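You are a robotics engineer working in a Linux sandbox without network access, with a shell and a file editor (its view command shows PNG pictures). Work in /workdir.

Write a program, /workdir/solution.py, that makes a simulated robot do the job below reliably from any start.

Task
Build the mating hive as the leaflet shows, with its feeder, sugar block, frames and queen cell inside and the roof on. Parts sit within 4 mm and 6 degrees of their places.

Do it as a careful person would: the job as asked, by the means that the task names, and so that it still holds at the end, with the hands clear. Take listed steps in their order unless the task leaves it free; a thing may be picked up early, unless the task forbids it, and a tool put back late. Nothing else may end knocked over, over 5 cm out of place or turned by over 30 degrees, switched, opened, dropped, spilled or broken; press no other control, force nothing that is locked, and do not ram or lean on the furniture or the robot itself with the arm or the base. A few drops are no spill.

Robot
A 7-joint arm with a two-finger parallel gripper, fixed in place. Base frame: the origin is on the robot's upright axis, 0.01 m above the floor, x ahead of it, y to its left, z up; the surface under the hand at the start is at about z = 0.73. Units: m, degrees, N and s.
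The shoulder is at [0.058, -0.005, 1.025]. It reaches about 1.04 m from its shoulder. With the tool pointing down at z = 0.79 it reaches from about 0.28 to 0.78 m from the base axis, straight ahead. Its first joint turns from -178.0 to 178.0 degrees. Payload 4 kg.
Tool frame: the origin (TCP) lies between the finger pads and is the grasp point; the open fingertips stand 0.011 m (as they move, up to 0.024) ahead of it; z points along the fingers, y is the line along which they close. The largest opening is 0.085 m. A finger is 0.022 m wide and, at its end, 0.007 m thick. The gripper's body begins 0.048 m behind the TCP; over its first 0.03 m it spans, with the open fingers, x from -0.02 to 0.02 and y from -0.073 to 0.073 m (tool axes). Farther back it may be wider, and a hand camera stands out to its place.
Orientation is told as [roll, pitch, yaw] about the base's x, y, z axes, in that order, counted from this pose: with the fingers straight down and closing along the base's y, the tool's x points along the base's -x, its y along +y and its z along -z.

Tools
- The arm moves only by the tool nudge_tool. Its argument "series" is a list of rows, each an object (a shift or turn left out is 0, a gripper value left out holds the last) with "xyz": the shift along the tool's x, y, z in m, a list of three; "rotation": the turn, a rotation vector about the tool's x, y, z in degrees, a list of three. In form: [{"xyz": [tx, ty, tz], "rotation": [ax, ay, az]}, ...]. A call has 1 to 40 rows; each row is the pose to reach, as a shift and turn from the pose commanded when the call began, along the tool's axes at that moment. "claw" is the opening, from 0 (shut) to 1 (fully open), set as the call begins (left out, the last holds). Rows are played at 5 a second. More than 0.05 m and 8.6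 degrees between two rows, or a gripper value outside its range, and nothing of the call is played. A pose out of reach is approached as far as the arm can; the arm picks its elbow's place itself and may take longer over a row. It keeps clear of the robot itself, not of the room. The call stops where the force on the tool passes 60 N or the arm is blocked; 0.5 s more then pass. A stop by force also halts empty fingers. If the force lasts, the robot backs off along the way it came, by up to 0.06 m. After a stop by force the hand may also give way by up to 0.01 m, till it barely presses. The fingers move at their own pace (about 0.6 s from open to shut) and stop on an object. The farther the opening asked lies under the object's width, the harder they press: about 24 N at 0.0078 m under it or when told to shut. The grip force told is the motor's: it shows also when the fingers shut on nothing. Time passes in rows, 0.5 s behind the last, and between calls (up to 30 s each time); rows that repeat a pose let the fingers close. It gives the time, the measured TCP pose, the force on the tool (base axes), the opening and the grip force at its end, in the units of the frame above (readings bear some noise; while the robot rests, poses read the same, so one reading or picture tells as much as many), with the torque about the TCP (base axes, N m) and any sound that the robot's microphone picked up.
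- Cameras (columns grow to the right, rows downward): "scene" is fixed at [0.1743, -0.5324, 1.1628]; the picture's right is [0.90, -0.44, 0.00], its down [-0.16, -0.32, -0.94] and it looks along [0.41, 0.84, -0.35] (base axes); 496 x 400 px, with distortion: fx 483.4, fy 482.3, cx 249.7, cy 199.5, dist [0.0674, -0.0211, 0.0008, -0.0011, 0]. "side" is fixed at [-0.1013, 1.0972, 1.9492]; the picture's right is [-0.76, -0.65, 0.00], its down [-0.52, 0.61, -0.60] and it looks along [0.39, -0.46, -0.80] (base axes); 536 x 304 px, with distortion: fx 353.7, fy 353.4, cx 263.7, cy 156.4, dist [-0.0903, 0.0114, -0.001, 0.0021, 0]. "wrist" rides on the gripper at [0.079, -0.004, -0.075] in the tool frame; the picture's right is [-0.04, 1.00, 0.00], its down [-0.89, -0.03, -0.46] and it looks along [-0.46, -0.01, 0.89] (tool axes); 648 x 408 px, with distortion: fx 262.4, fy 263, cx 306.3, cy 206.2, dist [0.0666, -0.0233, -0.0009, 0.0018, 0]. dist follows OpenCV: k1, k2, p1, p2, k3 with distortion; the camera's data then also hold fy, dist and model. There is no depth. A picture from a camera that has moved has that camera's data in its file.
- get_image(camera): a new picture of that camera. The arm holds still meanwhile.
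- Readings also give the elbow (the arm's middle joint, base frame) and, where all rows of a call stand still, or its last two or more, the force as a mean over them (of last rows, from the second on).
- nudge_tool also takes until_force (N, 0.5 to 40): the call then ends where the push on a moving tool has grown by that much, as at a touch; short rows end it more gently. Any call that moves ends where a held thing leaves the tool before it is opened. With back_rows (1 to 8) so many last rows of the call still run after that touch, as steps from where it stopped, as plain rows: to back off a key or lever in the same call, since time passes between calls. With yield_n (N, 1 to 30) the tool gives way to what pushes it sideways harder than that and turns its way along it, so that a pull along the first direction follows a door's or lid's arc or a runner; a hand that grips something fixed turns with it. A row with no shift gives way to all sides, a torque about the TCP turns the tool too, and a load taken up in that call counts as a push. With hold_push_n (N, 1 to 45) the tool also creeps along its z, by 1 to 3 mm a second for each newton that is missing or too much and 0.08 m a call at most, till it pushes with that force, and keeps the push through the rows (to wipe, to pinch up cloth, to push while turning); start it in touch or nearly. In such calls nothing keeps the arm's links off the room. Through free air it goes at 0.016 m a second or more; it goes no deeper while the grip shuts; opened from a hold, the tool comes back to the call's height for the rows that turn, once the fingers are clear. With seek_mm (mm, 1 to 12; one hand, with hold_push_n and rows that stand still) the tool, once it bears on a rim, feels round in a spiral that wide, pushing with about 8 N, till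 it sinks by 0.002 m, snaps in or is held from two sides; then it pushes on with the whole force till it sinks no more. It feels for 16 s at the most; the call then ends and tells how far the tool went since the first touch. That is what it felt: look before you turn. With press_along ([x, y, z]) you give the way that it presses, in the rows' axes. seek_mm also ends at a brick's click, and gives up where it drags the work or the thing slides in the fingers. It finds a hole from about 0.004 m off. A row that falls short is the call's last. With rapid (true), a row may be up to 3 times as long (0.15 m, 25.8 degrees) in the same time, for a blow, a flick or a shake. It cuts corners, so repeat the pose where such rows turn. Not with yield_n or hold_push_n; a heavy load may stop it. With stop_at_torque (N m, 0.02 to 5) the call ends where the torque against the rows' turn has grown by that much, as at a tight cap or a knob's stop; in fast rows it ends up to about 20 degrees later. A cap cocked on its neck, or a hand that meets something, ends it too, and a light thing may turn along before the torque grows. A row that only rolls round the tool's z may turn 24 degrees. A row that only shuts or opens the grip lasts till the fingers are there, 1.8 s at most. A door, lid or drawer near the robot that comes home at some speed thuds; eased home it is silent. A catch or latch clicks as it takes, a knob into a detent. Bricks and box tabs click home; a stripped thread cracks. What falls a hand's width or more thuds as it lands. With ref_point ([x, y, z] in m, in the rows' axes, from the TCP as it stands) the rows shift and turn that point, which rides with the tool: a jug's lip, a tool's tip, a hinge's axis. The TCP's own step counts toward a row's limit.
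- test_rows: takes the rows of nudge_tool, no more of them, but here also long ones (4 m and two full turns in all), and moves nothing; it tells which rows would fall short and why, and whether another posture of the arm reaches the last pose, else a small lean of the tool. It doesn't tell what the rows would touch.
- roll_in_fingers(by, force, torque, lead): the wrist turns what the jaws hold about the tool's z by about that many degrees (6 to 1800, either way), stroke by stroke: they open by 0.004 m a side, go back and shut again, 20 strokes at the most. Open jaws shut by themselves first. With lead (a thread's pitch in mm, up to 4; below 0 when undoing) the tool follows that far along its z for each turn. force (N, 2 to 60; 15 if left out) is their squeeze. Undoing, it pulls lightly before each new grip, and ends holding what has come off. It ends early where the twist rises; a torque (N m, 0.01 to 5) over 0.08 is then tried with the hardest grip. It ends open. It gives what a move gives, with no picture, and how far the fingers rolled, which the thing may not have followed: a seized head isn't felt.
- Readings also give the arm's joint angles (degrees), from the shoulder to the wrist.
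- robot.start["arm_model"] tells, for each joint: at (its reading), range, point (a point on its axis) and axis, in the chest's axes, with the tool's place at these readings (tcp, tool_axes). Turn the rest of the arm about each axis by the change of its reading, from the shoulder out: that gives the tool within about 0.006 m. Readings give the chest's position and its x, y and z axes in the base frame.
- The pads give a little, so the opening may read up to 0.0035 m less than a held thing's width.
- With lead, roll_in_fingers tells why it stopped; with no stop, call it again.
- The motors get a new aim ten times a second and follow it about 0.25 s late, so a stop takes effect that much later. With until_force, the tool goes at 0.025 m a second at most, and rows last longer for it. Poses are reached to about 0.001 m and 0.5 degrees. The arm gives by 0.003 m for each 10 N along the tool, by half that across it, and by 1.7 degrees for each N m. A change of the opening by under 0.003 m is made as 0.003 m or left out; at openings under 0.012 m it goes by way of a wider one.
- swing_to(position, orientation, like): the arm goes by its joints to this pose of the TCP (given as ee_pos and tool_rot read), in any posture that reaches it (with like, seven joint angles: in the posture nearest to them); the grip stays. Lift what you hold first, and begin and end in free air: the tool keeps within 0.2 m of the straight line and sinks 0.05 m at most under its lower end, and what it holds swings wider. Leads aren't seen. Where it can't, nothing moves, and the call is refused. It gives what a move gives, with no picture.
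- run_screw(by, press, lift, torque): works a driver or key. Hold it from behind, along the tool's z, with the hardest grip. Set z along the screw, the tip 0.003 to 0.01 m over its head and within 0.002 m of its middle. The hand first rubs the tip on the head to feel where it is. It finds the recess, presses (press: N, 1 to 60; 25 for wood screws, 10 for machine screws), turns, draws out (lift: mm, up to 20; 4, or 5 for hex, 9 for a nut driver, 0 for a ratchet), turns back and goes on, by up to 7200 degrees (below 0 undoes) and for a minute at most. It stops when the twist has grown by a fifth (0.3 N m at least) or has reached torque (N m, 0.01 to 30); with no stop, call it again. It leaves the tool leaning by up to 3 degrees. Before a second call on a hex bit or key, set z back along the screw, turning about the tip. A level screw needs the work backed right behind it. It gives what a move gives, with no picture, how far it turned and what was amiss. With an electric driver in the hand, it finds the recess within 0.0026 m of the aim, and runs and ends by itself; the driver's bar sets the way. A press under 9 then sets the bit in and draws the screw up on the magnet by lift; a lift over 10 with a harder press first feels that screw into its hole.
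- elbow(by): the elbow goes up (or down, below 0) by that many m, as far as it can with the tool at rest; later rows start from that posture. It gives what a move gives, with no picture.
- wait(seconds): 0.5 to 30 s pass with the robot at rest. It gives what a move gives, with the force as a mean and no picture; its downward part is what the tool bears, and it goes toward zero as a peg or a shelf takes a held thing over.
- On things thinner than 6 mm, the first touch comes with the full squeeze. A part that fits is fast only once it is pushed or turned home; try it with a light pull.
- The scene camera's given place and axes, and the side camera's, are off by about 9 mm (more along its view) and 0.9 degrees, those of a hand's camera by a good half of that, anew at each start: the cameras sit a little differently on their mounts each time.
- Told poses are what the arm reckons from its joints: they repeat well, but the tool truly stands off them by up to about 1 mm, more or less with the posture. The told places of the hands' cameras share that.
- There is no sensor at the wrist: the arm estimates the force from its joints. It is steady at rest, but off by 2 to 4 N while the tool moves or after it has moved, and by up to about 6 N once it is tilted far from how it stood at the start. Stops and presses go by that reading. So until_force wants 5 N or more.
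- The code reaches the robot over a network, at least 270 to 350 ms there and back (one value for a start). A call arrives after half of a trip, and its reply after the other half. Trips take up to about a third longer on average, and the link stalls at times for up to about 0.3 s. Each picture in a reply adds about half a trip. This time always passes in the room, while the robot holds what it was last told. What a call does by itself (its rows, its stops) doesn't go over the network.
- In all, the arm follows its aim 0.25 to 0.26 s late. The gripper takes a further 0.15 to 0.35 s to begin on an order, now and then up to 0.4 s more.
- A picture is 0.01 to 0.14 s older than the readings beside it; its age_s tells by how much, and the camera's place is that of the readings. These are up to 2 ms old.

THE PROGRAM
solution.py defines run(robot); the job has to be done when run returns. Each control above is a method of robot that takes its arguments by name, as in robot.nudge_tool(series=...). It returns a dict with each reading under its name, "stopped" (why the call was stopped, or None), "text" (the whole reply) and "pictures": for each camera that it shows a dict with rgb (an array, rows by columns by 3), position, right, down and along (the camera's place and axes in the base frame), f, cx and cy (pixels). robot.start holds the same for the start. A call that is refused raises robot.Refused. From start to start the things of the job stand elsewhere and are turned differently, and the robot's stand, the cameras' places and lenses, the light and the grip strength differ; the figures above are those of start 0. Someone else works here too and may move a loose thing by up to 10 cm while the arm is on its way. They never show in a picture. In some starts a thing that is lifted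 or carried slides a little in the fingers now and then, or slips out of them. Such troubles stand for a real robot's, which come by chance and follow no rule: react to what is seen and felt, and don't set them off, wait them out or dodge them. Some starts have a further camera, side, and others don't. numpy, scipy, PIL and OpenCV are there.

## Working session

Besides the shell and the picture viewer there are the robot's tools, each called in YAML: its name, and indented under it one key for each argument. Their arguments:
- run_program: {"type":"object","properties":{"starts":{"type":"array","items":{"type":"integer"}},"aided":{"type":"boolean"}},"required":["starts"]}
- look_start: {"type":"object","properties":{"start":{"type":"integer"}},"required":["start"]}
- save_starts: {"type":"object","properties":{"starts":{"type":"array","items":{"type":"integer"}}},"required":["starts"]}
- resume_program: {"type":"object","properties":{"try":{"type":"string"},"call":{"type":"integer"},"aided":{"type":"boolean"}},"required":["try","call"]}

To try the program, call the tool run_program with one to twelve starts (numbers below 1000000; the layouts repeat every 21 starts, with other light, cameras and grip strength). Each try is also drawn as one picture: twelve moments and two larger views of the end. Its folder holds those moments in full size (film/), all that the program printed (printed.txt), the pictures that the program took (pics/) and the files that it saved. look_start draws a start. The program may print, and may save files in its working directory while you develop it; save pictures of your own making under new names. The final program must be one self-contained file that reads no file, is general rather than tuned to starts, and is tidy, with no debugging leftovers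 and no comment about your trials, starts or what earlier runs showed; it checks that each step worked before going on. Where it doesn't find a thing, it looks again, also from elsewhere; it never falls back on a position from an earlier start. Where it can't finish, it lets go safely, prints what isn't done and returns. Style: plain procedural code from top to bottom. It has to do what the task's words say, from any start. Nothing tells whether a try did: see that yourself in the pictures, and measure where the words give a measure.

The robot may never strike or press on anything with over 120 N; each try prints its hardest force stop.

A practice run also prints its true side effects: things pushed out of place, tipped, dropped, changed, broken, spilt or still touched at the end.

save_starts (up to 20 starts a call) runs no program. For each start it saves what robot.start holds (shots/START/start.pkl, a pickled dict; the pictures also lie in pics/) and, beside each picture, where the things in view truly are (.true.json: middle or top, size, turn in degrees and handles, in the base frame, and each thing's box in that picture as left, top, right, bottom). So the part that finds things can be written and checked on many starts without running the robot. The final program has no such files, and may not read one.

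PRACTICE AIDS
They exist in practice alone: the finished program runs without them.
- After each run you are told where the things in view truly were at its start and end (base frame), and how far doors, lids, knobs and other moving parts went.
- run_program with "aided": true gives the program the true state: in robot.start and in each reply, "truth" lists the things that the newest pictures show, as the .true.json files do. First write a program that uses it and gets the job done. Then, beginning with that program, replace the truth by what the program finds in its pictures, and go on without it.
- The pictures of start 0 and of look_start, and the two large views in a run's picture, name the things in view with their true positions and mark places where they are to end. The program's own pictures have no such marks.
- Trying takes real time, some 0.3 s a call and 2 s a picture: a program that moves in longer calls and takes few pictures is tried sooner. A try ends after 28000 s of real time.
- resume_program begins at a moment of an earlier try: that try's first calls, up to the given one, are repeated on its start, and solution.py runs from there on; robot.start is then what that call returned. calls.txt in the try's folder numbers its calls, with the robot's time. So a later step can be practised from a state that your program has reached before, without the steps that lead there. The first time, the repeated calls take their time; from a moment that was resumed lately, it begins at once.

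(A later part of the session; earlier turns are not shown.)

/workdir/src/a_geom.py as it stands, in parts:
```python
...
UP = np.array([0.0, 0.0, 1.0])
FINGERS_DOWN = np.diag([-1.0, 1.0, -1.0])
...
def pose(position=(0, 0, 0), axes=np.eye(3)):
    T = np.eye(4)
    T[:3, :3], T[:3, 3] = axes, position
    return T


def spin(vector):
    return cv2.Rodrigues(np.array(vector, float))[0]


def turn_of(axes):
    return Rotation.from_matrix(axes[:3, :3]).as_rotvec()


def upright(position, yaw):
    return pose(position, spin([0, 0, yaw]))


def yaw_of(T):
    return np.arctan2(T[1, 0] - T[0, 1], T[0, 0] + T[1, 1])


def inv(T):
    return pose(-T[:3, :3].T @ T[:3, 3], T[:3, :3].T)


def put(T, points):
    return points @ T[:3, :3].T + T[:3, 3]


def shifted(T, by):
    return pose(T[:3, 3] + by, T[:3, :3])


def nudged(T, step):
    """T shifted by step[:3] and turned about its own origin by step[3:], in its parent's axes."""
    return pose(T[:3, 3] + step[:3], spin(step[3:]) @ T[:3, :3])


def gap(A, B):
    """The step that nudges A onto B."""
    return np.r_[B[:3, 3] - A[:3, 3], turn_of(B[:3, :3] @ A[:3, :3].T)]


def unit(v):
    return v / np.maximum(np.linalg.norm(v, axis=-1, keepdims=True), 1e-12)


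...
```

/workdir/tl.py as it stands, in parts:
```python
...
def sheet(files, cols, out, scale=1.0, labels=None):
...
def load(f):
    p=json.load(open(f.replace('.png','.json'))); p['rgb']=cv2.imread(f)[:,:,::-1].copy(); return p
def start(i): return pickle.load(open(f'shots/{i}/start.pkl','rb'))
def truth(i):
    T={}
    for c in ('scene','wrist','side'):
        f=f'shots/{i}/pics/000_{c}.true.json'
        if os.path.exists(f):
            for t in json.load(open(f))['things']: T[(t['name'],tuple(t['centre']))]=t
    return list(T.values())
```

View /workdir/v/lay1.png

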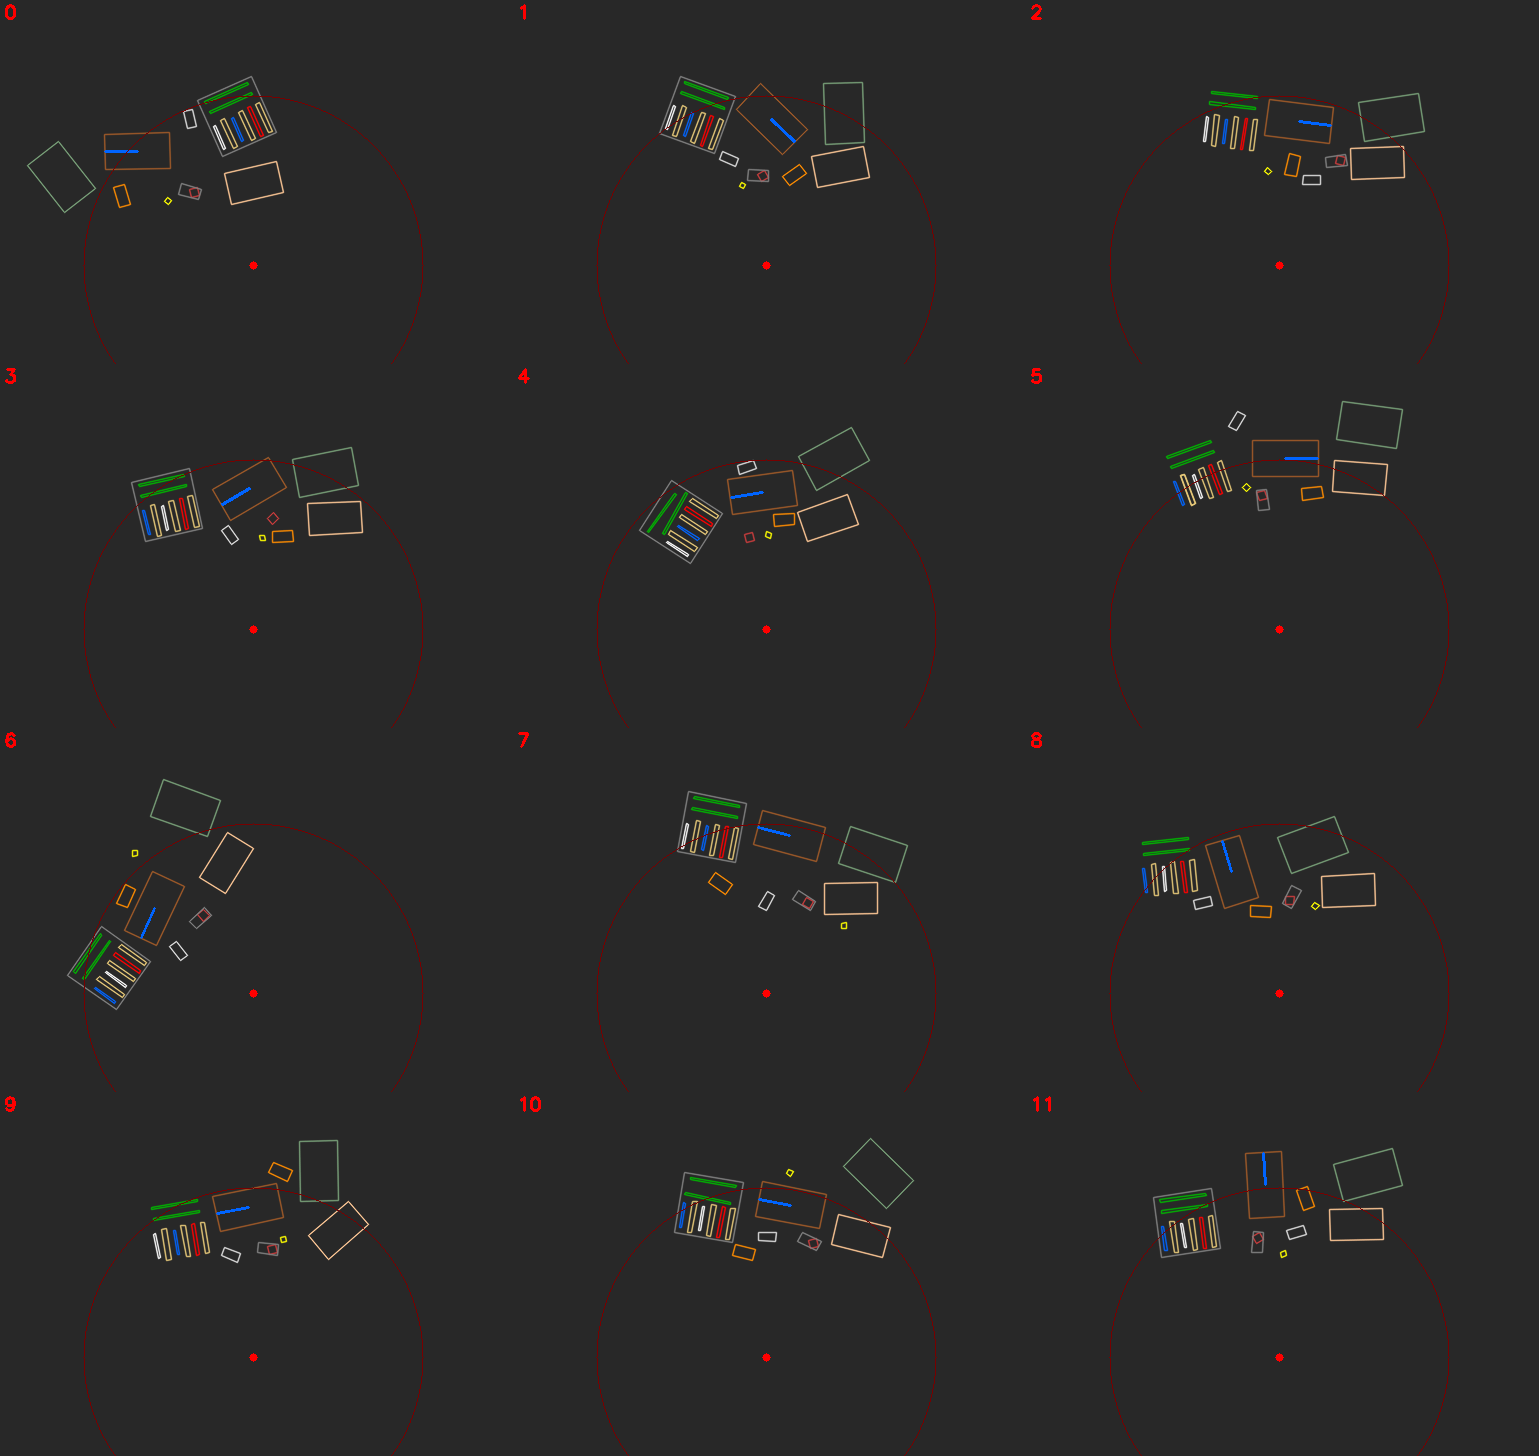

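View /workdir/v/lay2.png

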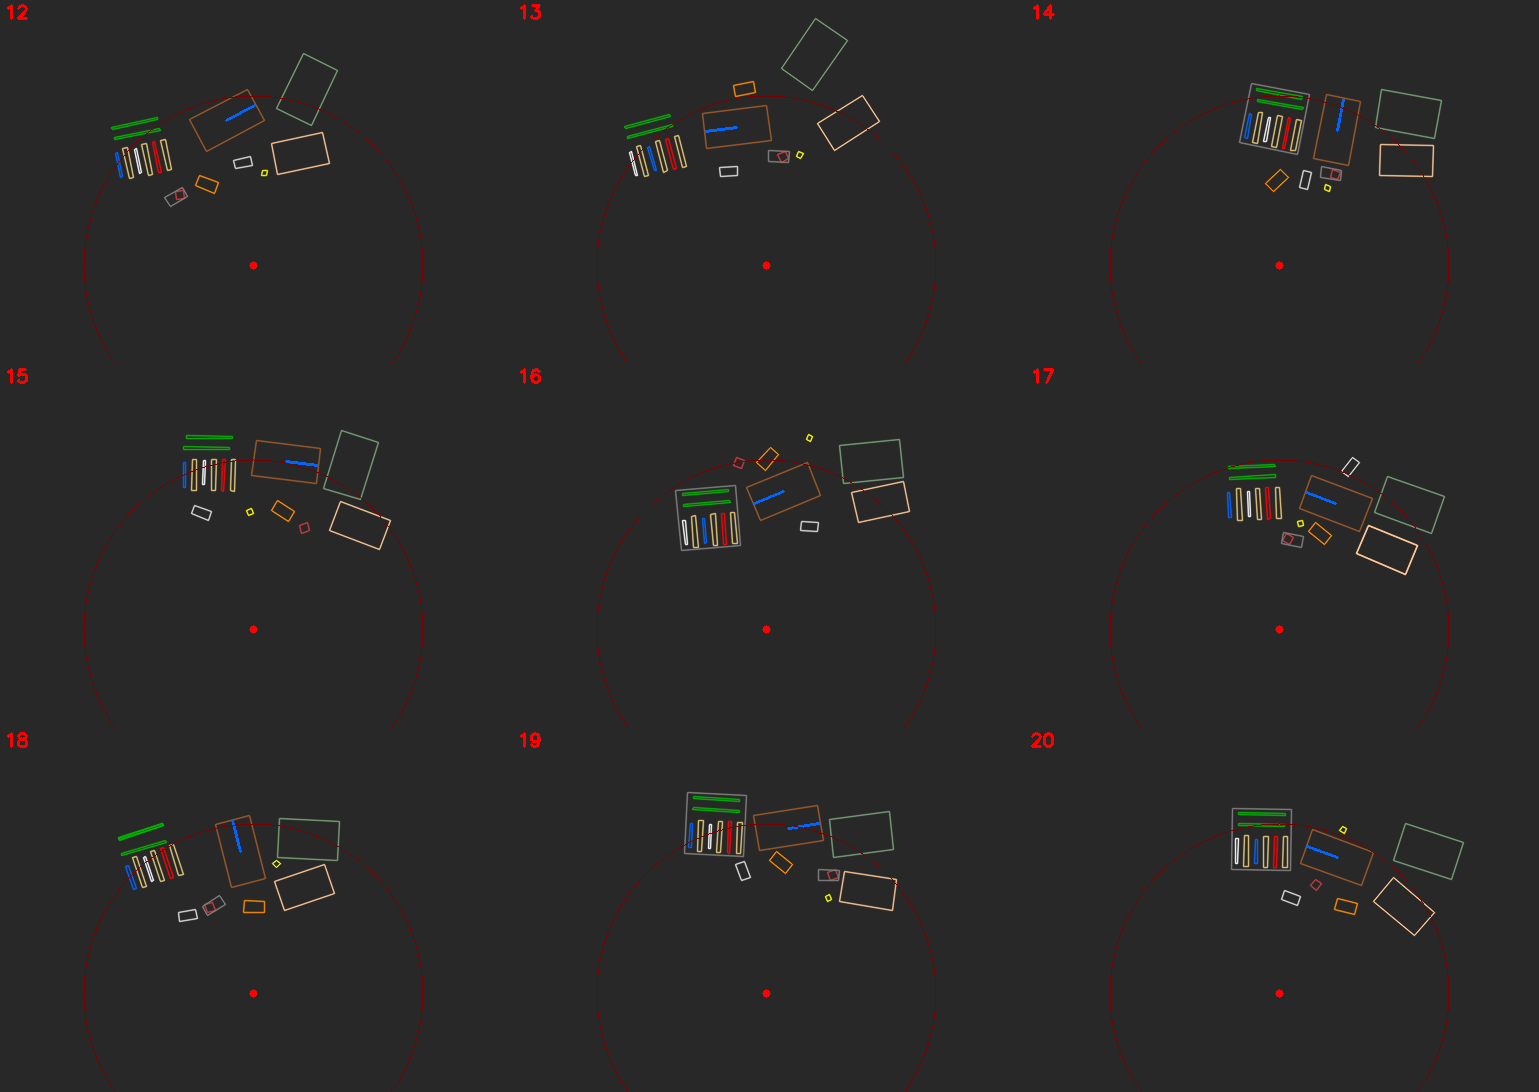

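```bash
cd /workdir; cat > ex_lib.py <<'E'
import pickle, json
NOW={}; LOG=[]
np.set_printoptions(precision=2,suppress=True,linewidth=170)
def note(r):
    NOW.update(tool=pose(r['ee_pos'],Rotation.from_euler('xyz',r['tool_rot'],degrees=True).as_matrix()@FINGERS_DOWN),r=r,q=np.radians(r['joint angles'])); return r
def between(A,B,t): return nudged(A,gap(A,B)*t)
def play(robot,P,**kw):
    for k in range(0,len(P),40):
        I=inv(NOW['tool']); rows=[]
        for T in P[k:k+40]:
            D=I@T; rows.append(dict(xyz=D[:3,3].tolist(),rotation=np.degrees(turn_of(D)).tolist()))
        r=note(robot.nudge_tool(series=rows,**kw))
        if r['stopped']: break
    return r
def show(tag,T=None):
    r=NOW['r']; e=gap(T,NOW['tool'])*[1e3,1e3,1e3,57.3,57.3,57.3] if T is not None else r['ee_pos']
    print(tag,'t',r['t'],'err',e,'F',r['wrist_force'],'M',r['moment'],'w',r['gripper_width'],r['grasp_force'],r['stopped'] or '',r.get('sound') or r.get('heard') or '')
def glide(robot,T,step=0.03,turn=6,tag=None,**kw):
    A=NOW['tool']; g=gap(A,T); n=int(max(1,np.ceil(np.linalg.norm(g[:3])/step),np.ceil(np.degrees(np.linalg.norm(g[3:]))/turn)))
    r=play(robot,[between(A,T,k/n) for k in range(1,n+1)],**kw)
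    if tag: show(tag,T)
    return r
def claw(robot,w,tag=None):
    r=note(robot.nudge_tool(series=[{}],claw=float(np.clip(w/0.085,0,1))))
    if tag: show(tag)
def polar(T):
    az=np.arctan2(T[1,3],T[0,3]-0.06); L=spin([0,0,-az])@T[:3,:3]; z=-L[:,2]; ax=np.cross(UP,z); tv=unit(ax)*np.arccos(np.clip(z[2],-1,1))
    roll=yaw_of(pose(axes=spin(-tv)@L@FINGERS_DOWN))%(2*np.pi)
    return np.r_[az,np.hypot(T[1,3],T[0,3]-0.06),T[2,3],tv[:2],roll]
def unpolar(p):
    return pose([0.06+p[1]*np.cos(p[0]),p[1]*np.sin(p[0]),p[2]],spin([0,0,p[0]])@spin([p[3],p[4],0])@spin([0,0,p[5]])@FINGERS_DOWN)
def travel(robot,T,tag=None):
    a,b=polar(NOW['tool']),polar(T); n=int(max(2,np.ceil(np.linalg.norm(NOW['tool'][:3,3]-T[:3,3])/0.02),np.ceil(np.degrees(np.abs(a-b)[[0,3,4,5]].sum())/5)))
    play(robot,[unpolar(a+(b-a)*(1-np.cos(np.pi*k/n))/2) for k in range(1,n+1)])
    if tag: show(tag,T); print('   q',np.degrees(NOW['q']))
def snap(robot,name,cam='wrist'):
    r=robot.get_image(camera=cam); LOG.append(dict(name=name,cam=cam,w=r['pictures'][cam],p=NOW['tool'][:3,3],R=NOW['tool'][:3,:3],truth=r.get('truth'),q=NOW['q'],width=NOW['r']['gripper_width']))
    return r.get('truth')
def tip(w): return 0.011+np.sqrt(0.0575**2-(0.037-(0.0427-w/2))**2)-0.044
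def grasp(top,w,depth,phi,tilt=0,xy=(0,0)):
    R=spin([0,0,np.radians(phi)])@spin([0,np.radians(tilt),0])@FINGERS_DOWN
    return pose(np.r_[xy,top-depth]-R[:,2]*tip(w),R)
def save(): pickle.dump(LOG,open('log.pkl','wb'))
E
python - <<'E'
exec(open('/workdir/src/a_geom.py').read())
import pickle
V,HE,th,zt,d=pickle.load(open('/workdir/f3.pkl','rb'))
print(zt)
for t in th: print(t['k'],np.round(t['T'][:3,3],5).tolist(),round(np.degrees(yaw_of(t['T'])),2), round(np.degrees(np.arctan2(t['T'][1,3],t['T'][0,3]-0.06))), round(np.hypot(t['T'][1,3],t['T'][0,3]-0.06),3))
import tl
print([(t['name'],t['centre']) for t in tl.truth(8) if 'wall' in t['name']])
print(tl.start(8)['text'][:1500])
E
```

```text
0.7397717855893124
floor [0.54467, 0.18974, 0.73977] -163.4 21 0.52
side [0.64253, 0.46139, 0.74777] 96.07 38 0.743
side [0.68719, 0.4661, 0.74777] 96.07 37 0.781
end [0.52314, 0.54912, 0.74777] -83.17 50 0.718
end [0.53129, 0.46989, 0.74777] -84.0 45 0.666
frame [0.52713, 0.50951, 0.74777] -84.07 47 0.691
frame [0.53547, 0.4302, 0.74777] -83.91 42 0.641
frame [0.54377, 0.35081, 0.74777] 95.97 36 0.598
excl [0.53972, 0.3905, 0.74777] 95.98 39 0.619
feeder [0.3964, 0.07456, 0.73977] -3.24 12 0.345
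sugar [0.43082, 0.31315, 0.73977] -165.9 40 0.485
cover [0.48038, -0.28609, 0.73977] -87.05 -34 0.508
cell [0.4202, -0.15041, 0.73977] -37.43 -23 0.39
bung [0.44033, -0.0449, 0.76777] -92.33 -7 0.383
roof [0.66993, -0.14099, 0.73977] -68.97 -13 0.626
plug [0.45638, -0.05321, 0.73977] 152.32 -8 0.4
stand [0.58289, 0.4556, 0.73977] -84.02 41 0.694
pads [0.0, 0.0, 0.73977] 0.0 180 0.06
[('notched hive wall', [0.643, 0.463, 0.798]), ('notched hive wall', [0.688, 0.467, 0.798]), ('entrance wall', [0.524, 0.55, 0.798]), ('end wall', [0.532, 0.471, 0.798])]
t: 0.0
ee_pos: [0.4141, 0.1998, 1.063]
tool_rot: [0.0, 0.0, 0.1]
wrist_force: [0.0, 0.0, 0.0]
moment: [0.0, 0.0, 0.0]
gripper_width: 0.0853
grasp_force: 0.0
joint angles: [4.2, 16.6, -33.8, 86.8, 9.3, 79.5, 141.5]
elbow: [0.177, 0.002, 1.4289]
chest position: [0.0001, 0.0001, 1.0247]
chest axes: [[1.0, -0.0002, 0.0], [0.0002, 1.0, 0.0], [0.0, 0.0, 1.0]]
```

```bash
cd /workdir; cat > ex1.py <<'E'
ZT=0.73977
def U(x,y,z,a): return upright([x,y,z],np.radians(a))
HIVE=U(0.54467,0.18974,ZT,-163.4)
def reach(T): return np.linalg.norm(T[:3,3]-0.3095*T[:3,2]-[0.06,0,1.025])
def choose(P,Qs,Gs,lift):
    best=None
    for Q in Qs:
        for c,G in Gs:
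            L=[P@G,shifted(P@G,UP*lift[0]),Q@G,shifted(Q@G,UP*lift[1])]
            if max(map(reach,L))>0.722: continue
            j=max(abs(np.degrees(polar(T)[5])-180) for T in L)
            if j>165: continue
            c=c+j/500
            if best is None or c<best[0]: best=(c,Q,G)
    return best[1:]
def safe(T,z):
    T=shifted(T,UP*(z-T[2,3]))
    while reach(T)>0.715: T=shifted(T,-0.005*unit((T[:3,3]-[0.06,0,0])*[1,1,0]))
    return T
def job(robot,name,P,Qs,Gs,w,opening,lift,squeeze=0.008):
    Q,G=choose(P,[HIVE@q for q in Qs],Gs,lift); print('==',name,'grasp',G[:3,3]*1e3,np.degrees(turn_of(G[:3,:3]@FINGERS_DOWN)))
    glide(robot,safe(NOW['tool'],1.02)); claw(robot,opening)
    travel(robot,safe(P@G,1.02)); glide(robot,shifted(P@G,UP*0.05)); glide(robot,shifted(P@G,UP*0.05),tag='above'); snap(robot,name+' above')
    glide(robot,P@G,step=0.01,tag='down'); glide(robot,P@G); snap(robot,name+' open'); claw(robot,max(w-squeeze,0),'grip'); snap(robot,name+' grip')
    glide(robot,shifted(P@G,UP*lift[0]),step=0.01,tag='lift'); glide(robot,safe(P@G,1.02)); travel(robot,safe(Q@G,1.02))
    H=shifted(Q@G,UP*lift[1]); glide(robot,H,step=0.02,tag='hover'); glide(robot,H,tag='hover'); snap(robot,name+' hover'); snap(robot,name+' hover','scene')
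    glide(robot,shifted(Q@G,-UP*0.003),step=0.003,until_force=8,tag='insert'); print(NOW['r']['text'][-330:] if name in('feeder','end') else '')
    note(robot.nudge_tool(series=[{},{},{}])); show('still',Q@G); snap(robot,name+' in')
    claw(robot,w+0.006,'open'); show('opened',Q@G); glide(robot,shifted(NOW['tool'],UP*0.05),step=0.01); t=snap(robot,name+' done')
    for o in t:
        if np.linalg.norm(np.array(o['centre'])[:2]-HIVE[:2,3])<0.13: print('   ',o['name'],(put(inv(HIVE),np.array(o['centre']))*1e3).round(1),o['yaw'],o['tilt'],o['foot_top_z'])
    save()
def faces(top,w,depth,phis,tilts=(0,),xs=((0,0),)): return [(abs(t)/10+np.linalg.norm(x)*20,grasp(top,w,depth,p,t,x)) for p in phis for t in tilts for x in xs]
def run(robot):
    note(robot.start)
    T=unpolar(np.array([0.1,0.45,0.95,0,0,3.0])); travel(robot,T,'go')
    for d in ([0,0,0,0,0,0],[3e-4,0,0,0,0,0],[3e-4,3e-4,0,0,0,0],[0,0,3e-4,0,0,0],[0,0,0,0,0,0.003],[0,0,0,0.003,0,0],[0,0,0,0,0,0]): glide(robot,nudged(T,np.array(d)),tag='small')
    TI=(0,-10,10,-20,20,-30,30)
    two=lambda x,y,z:[U(x,y,z,0),U(x,y,z,180)]
    job(robot,'feeder',U(0.3964,0.07456,ZT,-3.24),two(0.076,0,0.016),faces(0.058,0.047,0.02,(90,-90)),0.047,0.07,(0.05,0.02))
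    job(robot,'sugar',U(0.43082,0.31315,ZT,-165.9),two(0.076,0,0.019),faces(0.072,0.037,0.014,(90,-90)),0.037,0.06,(0.05,0.065))
    job(robot,'end',U(0.53129,0.46989,ZT+0.008,-84.0),two(0.10485,0,0.016),faces(0.1,0.009,0.02,(90,-90),TI),0.009,0.025,(0.11,0.112))
    job(robot,'entrance',U(0.52314,0.54912,ZT+0.008,-83.17),two(-0.10485,0,0.016),faces(0.1,0.009,0.02,(90,-90),TI),0.009,0.025,(0.11,0.112))
    job(robot,'side1',U(0.64253,0.46139,ZT+0.008,96.07),[U(0,0.05995,0.016,0),U(0,-0.05995,0.016,0)][:1],faces(0.1,0.009,0.027,(0,180),TI),0.009,0.025,(0.11,0.112))
    job(robot,'frame',U(0.54377,0.35081,ZT+0.008,95.97),two(-0.0748,0,0.0281),faces(0.0876,0.018,0.012,(90,-90),TI),0.018,0.03,(0.03,0.1))
E
cat src/a_geom.py ex_lib.py ex1.py > solution.py; python - <<'E'
exec(open('/workdir/solution.py').read())
TI=(0,-10,10,-20,20,-30,30)
for P,Qs,Gs in ((U(0.64253,0.46139,ZT+0.008,96.07),[U(0,0.05995,0.016,0)],faces(0.1,0.009,0.027,(0,180),TI)),(U(0.52314,0.54912,ZT+0.008,-83.17),[U(-0.10485,0,0.016,0),U(-0.10485,0,0.016,180)],faces(0.1,0.009,0.02,(90,-90),TI))):
    Q,G=choose(P,[HIVE@q for q in Qs],Gs,(0.11,0.112)); print(polar(P@G),polar(Q@G))
E
```

```text
[ 0.66  0.74  0.84  0.45 -0.27  1.02] [ 0.26  0.53  0.85 -0.02  0.52  3.17]
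[ 0.87  0.72  0.85 -0.12 -0.13  2.39] [ 0.35  0.62  0.86  0.17 -0.01  4.65]
```

run_program:
  starts: [8]
  aided: true

```text
start 8: the program crashed; ended at 211 s after 120 calls; force stops 2, the hardest at 84 N; side effects: nuc side1 is still touched; picture: runs/007_start8/film.png
truly, at the start (base frame, m): hive floor middle [0.561, 0.195, 0.801], turned -163.0 degrees; notched hive wall middle [0.643, 0.463, 0.798], turned 96.0 degrees; notched hive wall middle [0.688, 0.467, 0.798], turned 96.0 degrees; entrance wall middle [0.524, 0.55, 0.798], turned 97.0 degrees; end wall middle [0.532, 0.471, 0.798], turned -84.0 degrees; comb frame middle [0.528, 0.511, 0.791], turned 96.0 degrees; comb frame middle [0.536, 0.431, 0.791], turned -84.0 degrees; comb frame middle [0.545, 0.352, 0.791], turned 96.0 degrees; queen excluder middle [0.54, 0.391, 0.791], turned 96.0 degrees; hive feeder middle [0.397, 0.075, 0.769], turned -3.0 degrees; sugar block middle [0.432, 0.314, 0.776], turned -166.0 degrees; inner cover middle [0.482, -0.286, 0.751], turned -87.0 degrees; queen cell middle [0.421, -0.15, 0.761], turned -37.0 degrees; feed hole bung middle [0.442, -0.044, 0.778], turned -93.0 degrees; hive roof middle [0.671, -0.14, 0.772], turned -69.0 degrees; plug block middle [0.458, -0.053, 0.757], turned 152.0 degrees
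truly, at the end (base frame, m): hive floor middle [0.591, 0.153, 0.801], turned -166.0 degrees; notched hive wall middle [0.58, 0.193, 0.973], turned 173.0 degrees; notched hive wall middle [0.688, 0.467, 0.798], turned 96.0 degrees; entrance wall middle [0.56, 0.144, 0.767], turned -166.0 degrees; end wall middle [0.533, 0.471, 0.798], turned -85.0 degrees; comb frame middle [0.528, 0.511, 0.791], turned 96.0 degrees; comb frame middle [0.536, 0.431, 0.791], turned -84.0 degrees; comb frame middle [0.545, 0.352, 0.791], turned 96.0 degrees; queen excluder middle [0.54, 0.391, 0.791], turned 96.0 degrees; hive feeder middle [0.474, 0.136, 0.798], turned 103.0 degrees; sugar block middle [0.58, 0.269, 0.758], turned 104.0 degrees; inner cover middle [0.482, -0.286, 0.751], turned -87.0 degrees; queen cell middle [0.421, -0.15, 0.761], turned -37.0 degrees; feed hole bung middle [0.442, -0.044, 0.778], turned -93.0 degrees; hive roof middle [0.671, -0.14, 0.772], turned -69.0 degrees; hive parts stand middle [0.584, 0.456, 0.755], turned -84.0 degrees
81 -0.12  0.07 -0.28] F [0.1, 0.5, 0.1] M [-0.04, 0.09, -0.15] w 0.0088 34.0  
open t 173.0 err [0.6463, 0.2154, 0.9558] F [0.1, 0.6, 0.5] M [-0.03, 0.11, -0.15] w 0.0149 0.0  
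opened t 173.0 err [-0.06 -0.22 95.91 -0.12  0.07 -0.28] F [0.1, 0.6, 0.5] M [-0.03, 0.11, -0.15] w 0.0149 0.0  
    hive floor [-33.9  48.4  61.2] -166.0 0 [0.74, 0.862]
    entrance wall [-1.6 48.2 27.2] -166.0 85 [0.755, 0.779]
    hive feeder [83.1 31.3 58.2] 103.0 90 [0.756, 0.841]
    sugar block [-56.5 -65.9  18.2] 104.0 90 [0.74, 0.777]
== side1 grasp [-12.24   0.    94.21] [  0. -30.   0.]
above t 193.3 err [-0.82 -0.01 -1.98 -0.14  0.42 -0.42] F [0.5, -0.8, -0.8] M [0.14, 0.18, -0.01] w 0.0248 0.0  
down t 195.7 err [ 1.08 -0.21  0.92 -0.26 -0.38  0.13] F [1.5, 0.9, -0.2] M [0.02, 0.13, 0.0] w 0.0248 0.1  
grip t 198.7 err [0.6432, 0.4491, 0.8421] F [1.4, 0.4, -0.5] M [0.04, 0.31, 0.04] w 0.0088 33.7  
lift t 202.2 err [ 0.88 -0.11 -0.28 -0.23  0.24  0.08] F [2.1, -1.0, -3.4] M [0.28, 0.41, 0.01] w 0.0088 33.3  
Traceback (most recent call last):
  File "solution.py", line 150, in run
    job(robot,'side1',U(0.64253,0.46139,ZT+0.008,96.07),[U(0,0.05995,0.016,0),U(0,-0.05995,0.016,0)][:1],faces(0.1,0.009,0.027,(0,180),TI),0.009,0.025,(0.11,0.112))
    ~~~^^^^^^^^^^^^^^^^^^^^^^^^^^^^^^^^^^^^^^^^^^^^^^^^^^^^^^^^^^^^^^^^^^^^^^^^^^^^^^^^^^^^^^^^^^^^^^^^^^^^^^^^^^^^^^^^^^^^^^^^^^^^^^^^^^^^^^^^^^^^^^^^^^^^^^^^^^^^^
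  File "solution.py", line 131, in job
    glide(robot,shifted(P@G,UP*lift[0]),step=0.01,tag='lift'); glide(robot,safe(P@G,1.02)); travel(robot,safe(Q@G,1.02))
                                                                                            ~~~~~~^^^^^^^^^^^^^^^^^^^^^^
  File "solution.py", line 97, in travel
    play(robot,[unpolar(a+(b-a)*(1-np.cos(np.pi*k/n))/2) for k in range(1,n+1)])
    ~~~~^^^^^^^^^^^^^^^^^^^^^^^^^^^^^^^^^^^^^^^^^^^^^^^^^^^^^^^^^^^^^^^^^^^^^^^^
  File "solution.py", line 75, in play
    r=note(robot.nudge_tool(series=rows,**kw))
           ~~~~~~~~~~~~~~~~^^^^^^^^^^^^^^^^^^
Refused: row 1 steps farther than a row can; nothing moved
```

```bash
cd /workdir; cut -c1-220 runs/007_start8/printed.txt | head -120
```

```text
go t 8.1 err [ 0.05  0.27  0.   -0.19  0.21  0.08] F [-1.2, 0.7, -1.4] M [0.02, -0.12, -0.15] w 0.0853 0.1  
   q [10.7 24.4  7.2 93.9 -3.2 62.2 -4.9]
small t 9.1 err [-0.15  0.07 -0.2   0.09 -0.2   0.08] F [0.5, -0.3, -0.3] M [0.13, 0.16, -0.05] w 0.0853 0.1  
small t 10.2 err [ 0.25 -0.73  0.2   0.09 -0.2   0.08] F [1.5, -0.1, 0.1] M [0.15, 0.24, -0.09] w 0.0853 0.1  
small t 11.2 err [-0.35  0.47  0.   -0.19  0.21 -0.32] F [0.6, -1.2, 0.6] M [0.28, 0.21, -0.1] w 0.0853 0.0  
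small t 12.3 err [ 0.45 -0.13 -0.5   0.1  -0.1   0.08] F [-0.7, -2.0, -2.2] M [0.27, 0.03, -0.12] w 0.0853 0.0  
small t 13.3 err [-0.25 -0.33  1.    0.09 -0.2   0.01] F [-0.5, -0.3, -1.5] M [0.09, -0.06, -0.08] w 0.0853 0.0  
small t 14.4 err [-0.55  0.57 -0.4  -0.36  0.21  0.18] F [0.5, 0.8, -0.1] M [-0.06, 0.03, -0.22] w 0.0853 0.1  
small t 15.4 err [ 0.35 -0.53 -0.1   0.3   0.09 -0.22] F [0.2, 0.2, 0.4] M [0.01, 0.11, -0.17] w 0.0853 0.0  
== feeder grasp [ 0.    0.   59.68] [  0.   0. -90.]
above t 26.1 err [ 0.8  -0.46  0.05 -0.03 -0.5  -0.16] F [0.1, 0.0, 0.6] M [-0.06, 0.13, -0.13] w 0.07 0.0  
down t 28.6 err [-0.5   0.54  0.15  0.01  0.1   0.34] F [1.7, 0.0, -0.9] M [0.09, 0.41, -0.14] w 0.07 0.1  
grip t 32.4 err [0.3965, 0.0741, 0.7998] F [1.2, 0.2, -0.4] M [-0.06, 0.34, -0.11] w 0.0472 33.3  
lift t 34.7 err [-0.1  -0.06 -0.35  0.01  0.1   0.24] F [-0.5, -0.4, -0.3] M [0.0, -0.02, -0.2] w 0.0472 33.4  
hover t 42.4 err [ 8.66  2.67 46.15  0.47 -0.17 -0.  ] F [-3.0, -0.6, 3.7] M [-0.32, 0.03, -0.1] w 0.0545 31.3 stopped in row 10: the force on the tool passed its limit at 74 N (the readings are from after the stop); the
hover t 43.7 err [ 9.06  2.27 45.95  0.86  0.26  0.1 ] F [-1.4, -1.7, 5.6] M [-0.06, 0.22, 0.0] w 0.0545 31.0 stopped in row 2: the force on the tool passed its limit at 84 N (the readings are from after the stop); the c
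insert t 46.3 err [ 9.36  2.57 68.75  0.81  0.45  0.1 ] F [-1.0, -1.3, 3.8] M [0.03, 0.21, -0.12] w 0.0545 31.0 stopped in row 3: the force on the tool changed by as much as was asked; the commanded pose now lies on the 
t the tool's z of: [320.0, -150.0]
chest position: [-0.0, 0.0001, 1.0247]
chest axes: [[1.0, 0.0, 0.0001], [0.0, 1.0, 0.0], [-0.0001, 0.0, 1.0]]
stops so far: 2, the hardest at 84 N
stopped in row 3: the force on the tool changed by as much as was asked; the commanded pose now lies on the row's line, as far along as the tool got
still t 47.8 err [ 9.26  2.57 65.95  0.86  0.26  0.1 ] F [-2.2, -2.0, 4.5] M [0.11, 0.07, -0.1] w 0.0545 30.7  
open t 50.2 err [0.4811, 0.1708, 0.8821] F [0.7, -0.1, 1.9] M [0.14, 0.05, -0.1] w 0.0536 2.7  
opened t 50.2 err [ 9.26  2.77 66.65  0.83  0.35  0.1 ] F [0.7, -0.1, 1.9] M [0.14, 0.05, -0.1] w 0.0536 2.7  
    hive floor [-32.7  49.1  61.2] -166.0 0 [0.74, 0.862]
    hive feeder [45.8 60.2 67.2] 45.0 85 [0.758, 0.856]
== sugar grasp [ 0.    0.   81.06] [ 0.  0. 90.]
above t 61.3 err [ 0.08 -0.15  0.07  0.12 -0.07  0.2 ] F [0.3, -0.9, -0.9] M [0.22, 0.18, 0.0] w 0.06 0.1  
down t 63.9 err [-0.32 -0.25 -0.53 -0.02  0.1  -0.3 ] F [0.2, -0.5, -3.0] M [0.06, 0.15, -0.13] w 0.06 0.1  
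grip t 67.5 err [0.4317, 0.3134, 0.8218] F [-1.1, -1.4, -0.1] M [0.18, -0.15, -0.1] w 0.0372 33.8  
lift t 69.9 err [-0.02 -0.35 -0.53  0.05  0.22  0.  ] F [1.5, -1.1, -2.3] M [0.22, 0.42, -0.17] w 0.0372 33.9  
hover t 76.5 err [ 4.56 -0.73 16.57  0.45 -0.81 -0.2 ] F [0.5, -6.7, 27.6] M [0.03, 0.32, -0.16] w 0.0369 33.6  
hover t 77.5 err [ 3.26  0.17  4.67 -0.13 -0.98 -0.1 ] F [5.4, -8.0, 34.7] M [0.13, 0.12, -0.1] w 0.0369 33.6  
insert t 79.9 err [ 3.96  0.07 68.87 -0.13 -0.98  0.  ] F [0.0, -0.4, -1.4] M [0.14, 0.06, -0.13] w 0.0369 33.2 stopped in row 3: the force on the tool changed by as much as was asked; the commanded pose now lies on the 

still t 81.4 err [ 3.96 -0.03 66.47 -0.13 -0.98  0.  ] F [-0.2, -0.5, -1.5] M [0.15, 0.05, -0.13] w 0.0369 33.1  
open t 83.3 err [0.4758, 0.168, 0.9065] F [-2.1, -0.2, -0.2] M [0.11, -0.18, -0.1] w 0.0436 0.1  
opened t 83.3 err [ 3.96 -0.03 66.67 -0.13 -0.98  0.  ] F [-2.1, -0.2, -0.2] M [0.11, -0.18, -0.1] w 0.0436 0.1  
    hive floor [-32.7  49.1  61.2] -166.0 0 [0.74, 0.862]
    hive feeder [53.  60.1 65.2] 44.0 84 [0.756, 0.854]
    sugar block [ 74.3   8.9 151.2] -167.0 16 [0.845, 0.936]
== end grasp [  0.     0.   104.49] [  0.   0. -90.]
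above t 98.5 err [-0.39 -1.09  0.24  0.    0.    0.  ] F [-0.2, -0.8, -1.6] M [0.14, 0.14, -0.07] w 0.0252 0.0  
down t 101.0 err [ 0.11  0.51 -0.66  0.    0.    0.1 ] F [0.2, -3.0, 0.8] M [0.43, 0.24, -0.21] w 0.0252 0.1  
grip t 104.0 err [0.5313, 0.4702, 0.853] F [0.2, -1.2, -1.1] M [0.06, 0.08, -0.2] w 0.0092 33.6  
lift t 106.2 err [ -0.09   0.11 -72.96  -0.1   -0.01   0.1 ] F [-0.5, 0.6, 0.6] M [-0.08, 0.03, -0.1] w 0.0 23.9 stopped in row 4: the held thing left the tool; the commanded pose is now the measured one 
hover t 116.4 err [ 0.01 -0.39 -0.66  0.16  0.15  0.3 ] F [1.2, -0.7, -1.0] M [0.07, 0.27, -0.06] w 0.0 24.4  
hover t 118.2 err [ 0.41  0.31  0.14 -0.13 -0.25 -0.2 ] F [-0.9, -1.1, -1.0] M [0.04, 0.05, -0.08] w 0.0 24.1  
insert t 124.3 err [ 0.51  0.21 58.84 -0.13 -0.25 -0.2 ] F [-0.4, -0.2, 0.4] M [0.04, 0.18, -0.03] w 0.0 24.0 stopped in row 21: the force on the tool changed by as much as was asked; the commanded pose now lies on the r
about the tool's z of: [320.0, -160.0]
chest position: [0.0001, 0.0001, 1.0247]
chest axes: [[1.0, 0.0, 0.0], [0.0, 1.0, 0.0], [0.0, 0.0, 1.0]]
stops so far: 2, the hardest at 84 N
stopped in row 21: the force on the tool changed by as much as was asked; the commanded pose now lies on the row's line, as far along as the tool got
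still t 126.5 err [-0.49 -0.59 55.54 -0.13 -0.25 -0.2 ] F [0.0, -1.4, 0.8] M [0.21, 0.13, -0.09] w 0.0 24.1  
open t 128.7 err [0.4439, 0.1598, 0.9165] F [1.2, 0.2, -0.8] M [-0.11, 0.25, -0.12] w 0.0149 0.1  
opened t 128.7 err [-0.29  0.01 56.24 -0.47  0.17 -0.2 ] F [1.2, 0.2, -0.8] M [-0.11, 0.25, -0.12] w 0.0149 0.1  
    hive floor [-33.9  48.4  61.2] -166.0 0 [0.74, 0.862]
    hive feeder [69.3 27.1 58.2] 116.0 90 [0.756, 0.841]
    sugar block [-56.5 -65.9  18.2] 104.0 90 [0.74, 0.777]
== entrance grasp [  0.    -4.25 104.12] [  7.85   7.85 -89.75]
above t 144.3 err [-0.52 -0.31 -2.09 -0.09 -0.11 -0.25] F [-1.1, -1.4, 0.9] M [0.21, 0.02, -0.17] w 0.0248 0.0  
down t 146.7 err [ 0.38 -0.01  1.21  0.28  0.13  0.22] F [-0.5, 0.5, 0.3] M [-0.09, 0.05, -0.14] w 0.0248 0.0  
grip t 149.9 err [0.5192, 0.5489, 0.8515] F [-0.5, -0.1, -0.8] M [-0.06, -0.04, -0.13] w 0.0092 34.0  
lift t 153.7 err [-0.62 -0.41 -0.59 -0.2  -0.02 -0.26] F [0.8, -0.3, -1.1] M [-0.01, 0.18, -0.16] w 0.0088 34.3  
hover t 164.8 err [ 0.04  0.08 -0.39  0.21 -0.35  0.23] F [1.0, -0.9, -0.9] M [0.13, 0.21, -0.11] w 0.0088 33.7  
hover t 165.9 err [ 1.14 -0.12  0.41 -0.1  -0.03  0.2 ] F [0.4, 1.2, -0.2] M [-0.21, 0.15, -0.14] w 0.0088 34.0  
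insert t 169.6 err [-0.06 -0.12 98.01 -0.15  0.16 -0.27] F [0.2, 0.6, 0.1] M [-0.03, 0.1, -0.15] w 0.0088 32.9 stopped in row 9: the force on the tool changed by as much as was asked; the commanded pose now lies on the r

still t 171.1 err [ 0.04 -0.22 95.81 -0.12  0.07 -0.28] F [0.1, 0.5, 0.1] M [-0.04, 0.09, -0.15] w 0.0088 34.0  
open t 173.0 err [0.6463, 0.2154, 0.9558] F [0.1, 0.6, 0.5] M [-0.03, 0.11, -0.15] w 0.0149 0.0  
opened t 173.0 err [-0.06 -0.22 95.91 -0.12  0.07 -0.28] F [0.1, 0.6, 0.5] M [-0.03, 0.11, -0.15] w 0.0149 0.0  
    hive floor [-33.9  48.4  61.2] -166.0 0 [0.74, 0.862]
    entrance wall [-1.6 48.2 27.2] -166.0 85 [0.755, 0.779]
    hive feeder [83.1 31.3 58.2] 103.0 90 [0.756, 0.841]
    sugar block [-56.5 -65.9  18.2] 104.0 90 [0.74, 0.777]
== side1 grasp [-12.24   0.    94.21] [  0. -30.   0.]
above t 193.3 err [-0.82 -0.01 -1.98 -0.14  0.42 -0.42] F [0.5, -0.8, -0.8] M [0.14, 0.18, -0.01] w 0.0248 0.0  
down t 195.7 err [ 1.08 -0.21  0.92 -0.26 -0.38  0.13] F [1.5, 0.9, -0.2] M [0.02, 0.13, 0.0] w 0.0248 0.1  
grip t 198.7 err [0.6432, 0.4491, 0.8421] F [1.4, 0.4, -0.5] M [0.04, 0.31, 0.04] w 0.0088 33.7  
lift t 202.2 err [ 0.88 -0.11 -0.28 -0.23  0.24  0.08] F [2.1, -1.0, -3.4] M [0.28, 0.41, 0.01] w 0.0088 33.3  
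Traceback (most recent call last):
  File "solution.py", line 150, in run
    job(robot,'side1',U(0.64253,0.46139,ZT+0.008,96.07),[U(0,0.05995,0.016,0),U(0,-0.05995,0.016,0)][:1],faces(0.1,0.009,0.027,(0,180),TI),0.009,0.025,(0.11,0.112))
    ~~~^^^^^^^^^^^^^^^^^^^^^^^^^^^^^^^^^^^^^^^^^^^^^^^^^^^^^^^^^^^^^^^^^^^^^^^^^^^^^^^^^^^^^^^^^^^^^^^^^^^^^^^^^^^^^^^^^^^^^^^^^^^^^^^^^^^^^^^^^^^^^^^^^^^^^^^^^^^^^
  File "solution.py", line 131, in job
    glide(robot,shifted(P@G,UP*lift[0]),step=0.01,tag='lift'); glide(robot,safe(P@G,1.02)); travel(robot,safe(Q@G,1.02))
                                                                                            ~~~~~~^^^^^^^^^^^^^^^^^^^^^^
  File "solution.py", line 97, in travel
    play(robot,[unpolar(a+(b-a)*(1-np.cos(np.pi*k/n))/2) for k in range(1,n+1)])
    ~~~~^^^^^^^^^^^^^^^^^^^^^^^^^^^^^^^^^^^^^^^^^^^^^^^^^^^^^^^^^^^^^^^^^^^^^^^^
  File "solution.py", line 75, in play
    r=note(robot.nudge_tool(series=rows,**kw))
           ~~~~~~~~~~~~~~~~^^^^^^^^^^^^^^^^^^
Refused: row 1 steps farther than a row can; nothing moved
```

View /workdir/runs/007_start8/film.png

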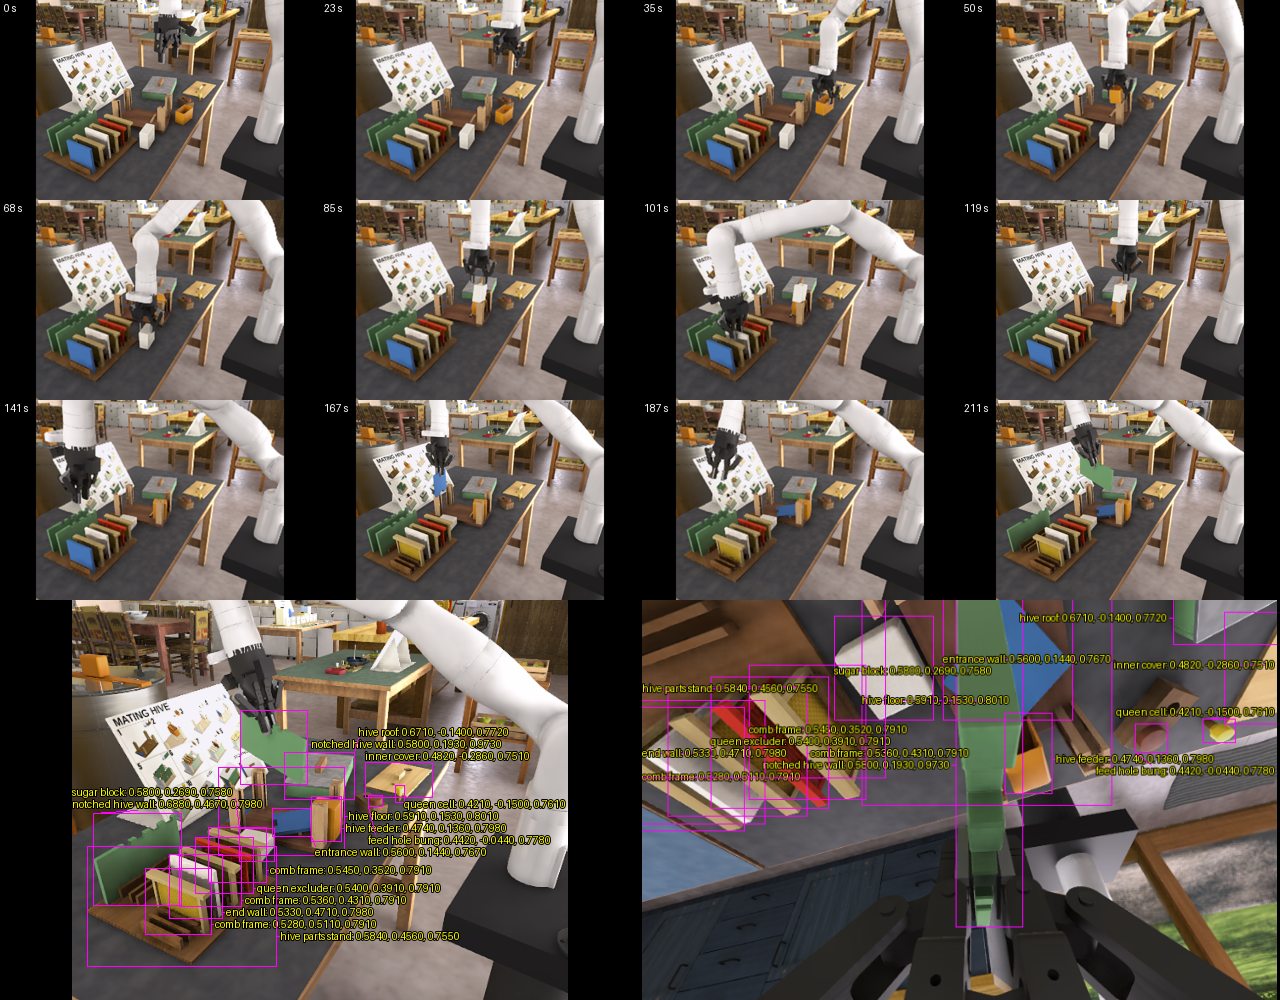

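```bash
cd /workdir; python - <<'E'
import pickle,tl,numpy as np
L=pickle.load(open('runs/007_start8/log.pkl','rb'))
for i,l in enumerate(L):
    print(i,l['name'],l['cam'],[(t['centre'],t['yaw']) for t in l['truth'] if t['name']=='hive floor'])
tl.sheet([L[i]['w']['rgb'][:,:,::-1] for i in (0,2,3,15,16,24)],2,'v/a.png',1.2)
E
head -30 runs/007_start8/calls.txt | cut -c1-200; ls runs/007_start8 runs/007_start8/film
```

```text
0 feeder above wrist [([0.591, 0.153, 0.801], -166.0)]
1 feeder open wrist [([0.591, 0.153, 0.801], -166.0)]
2 feeder grip wrist [([0.591, 0.153, 0.801], -166.0)]
3 feeder hover wrist [([0.591, 0.153, 0.801], -166.0)]
4 feeder hover scene [([0.591, 0.153, 0.801], -166.0)]
5 feeder in wrist [([0.591, 0.153, 0.801], -166.0)]
6 feeder done wrist [([0.59, 0.152, 0.801], -166.0)]
7 sugar above wrist [([0.59, 0.152, 0.801], -166.0)]
8 sugar open wrist [([0.59, 0.152, 0.801], -166.0)]
9 sugar grip wrist [([0.59, 0.152, 0.801], -166.0)]
10 sugar hover wrist [([0.59, 0.154, 0.802], -166.0)]
11 sugar hover scene [([0.59, 0.154, 0.802], -166.0)]
12 sugar in wrist [([0.59, 0.152, 0.801], -166.0)]
13 sugar done wrist [([0.59, 0.152, 0.801], -166.0)]
14 end above wrist [([0.59, 0.152, 0.801], -166.0)]
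15 end open wrist [([0.59, 0.152, 0.801], -166.0)]
16 end grip wrist [([0.59, 0.152, 0.801], -166.0)]
17 end hover wrist [([0.59, 0.152, 0.801], -166.0)]
18 end hover scene [([0.59, 0.152, 0.801], -166.0)]
19 end in wrist [([0.59, 0.152, 0.801], -166.0)]
20 end done wrist [([0.591, 0.153, 0.801], -166.0)]
21 entrance above wrist [([0.591, 0.153, 0.801], -166.0)]
22 entrance open wrist [([0.591, 0.153, 0.801], -166.0)]
23 entrance grip wrist [([0.591, 0.153, 0.801], -166.0)]
24 entrance hover wrist [([0.591, 0.153, 0.801], -166.0)]
25 entrance hover scene [([0.591, 0.153, 0.801], -166.0)]
26 entrance in wrist [([0.591, 0.153, 0.801], -166.0)]
27 entrance done wrist [([0.591, 0.153, 0.801], -166.0)]
1 8.1 s nudge_tool
2 9.1 s nudge_tool
3 10.2 s nudge_tool
4 11.2 s nudge_tool
5 12.3 s nudge_tool
6 13.3 s nudge_tool
7 14.4 s nudge_tool
8 15.4 s nudge_tool
9 16.8 s nudge_tool
10 18.3 s nudge_tool
11 22.7 s nudge_tool
12 24.9 s nudge_tool
13 26.1 s nudge_tool
14 26.4 s get_image
15 28.6 s nudge_tool
16 29.7 s nudge_tool
17 30.0 s get_image
18 32.4 s nudge_tool
19 32.7 s get_image
20 34.7 s nudge_tool
21 36.9 s nudge_tool
22 39.4 s nudge_tool
23 42.4 s nudge_tool
24 43.7 s nudge_tool
25 44.1 s get_image
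26 44.6 s get_image
27 46.3 s nudge_tool
28 47.8 s nudge_tool
29 48.1 s get_image
30 50.2 s nudge_tool
runs/007_start8:
calls.txt
film
film.png
log.pkl
pics
printed.txt
solution.py

runs/007_start8/film:
00_0s.png
01_23s.png
02_35s.png
03_50s.png
04_68s.png
05_85s.png
06_101s.png
07_119s.png
08_141s.png
09_167s.png
10_187s.png
11_211s.png
```

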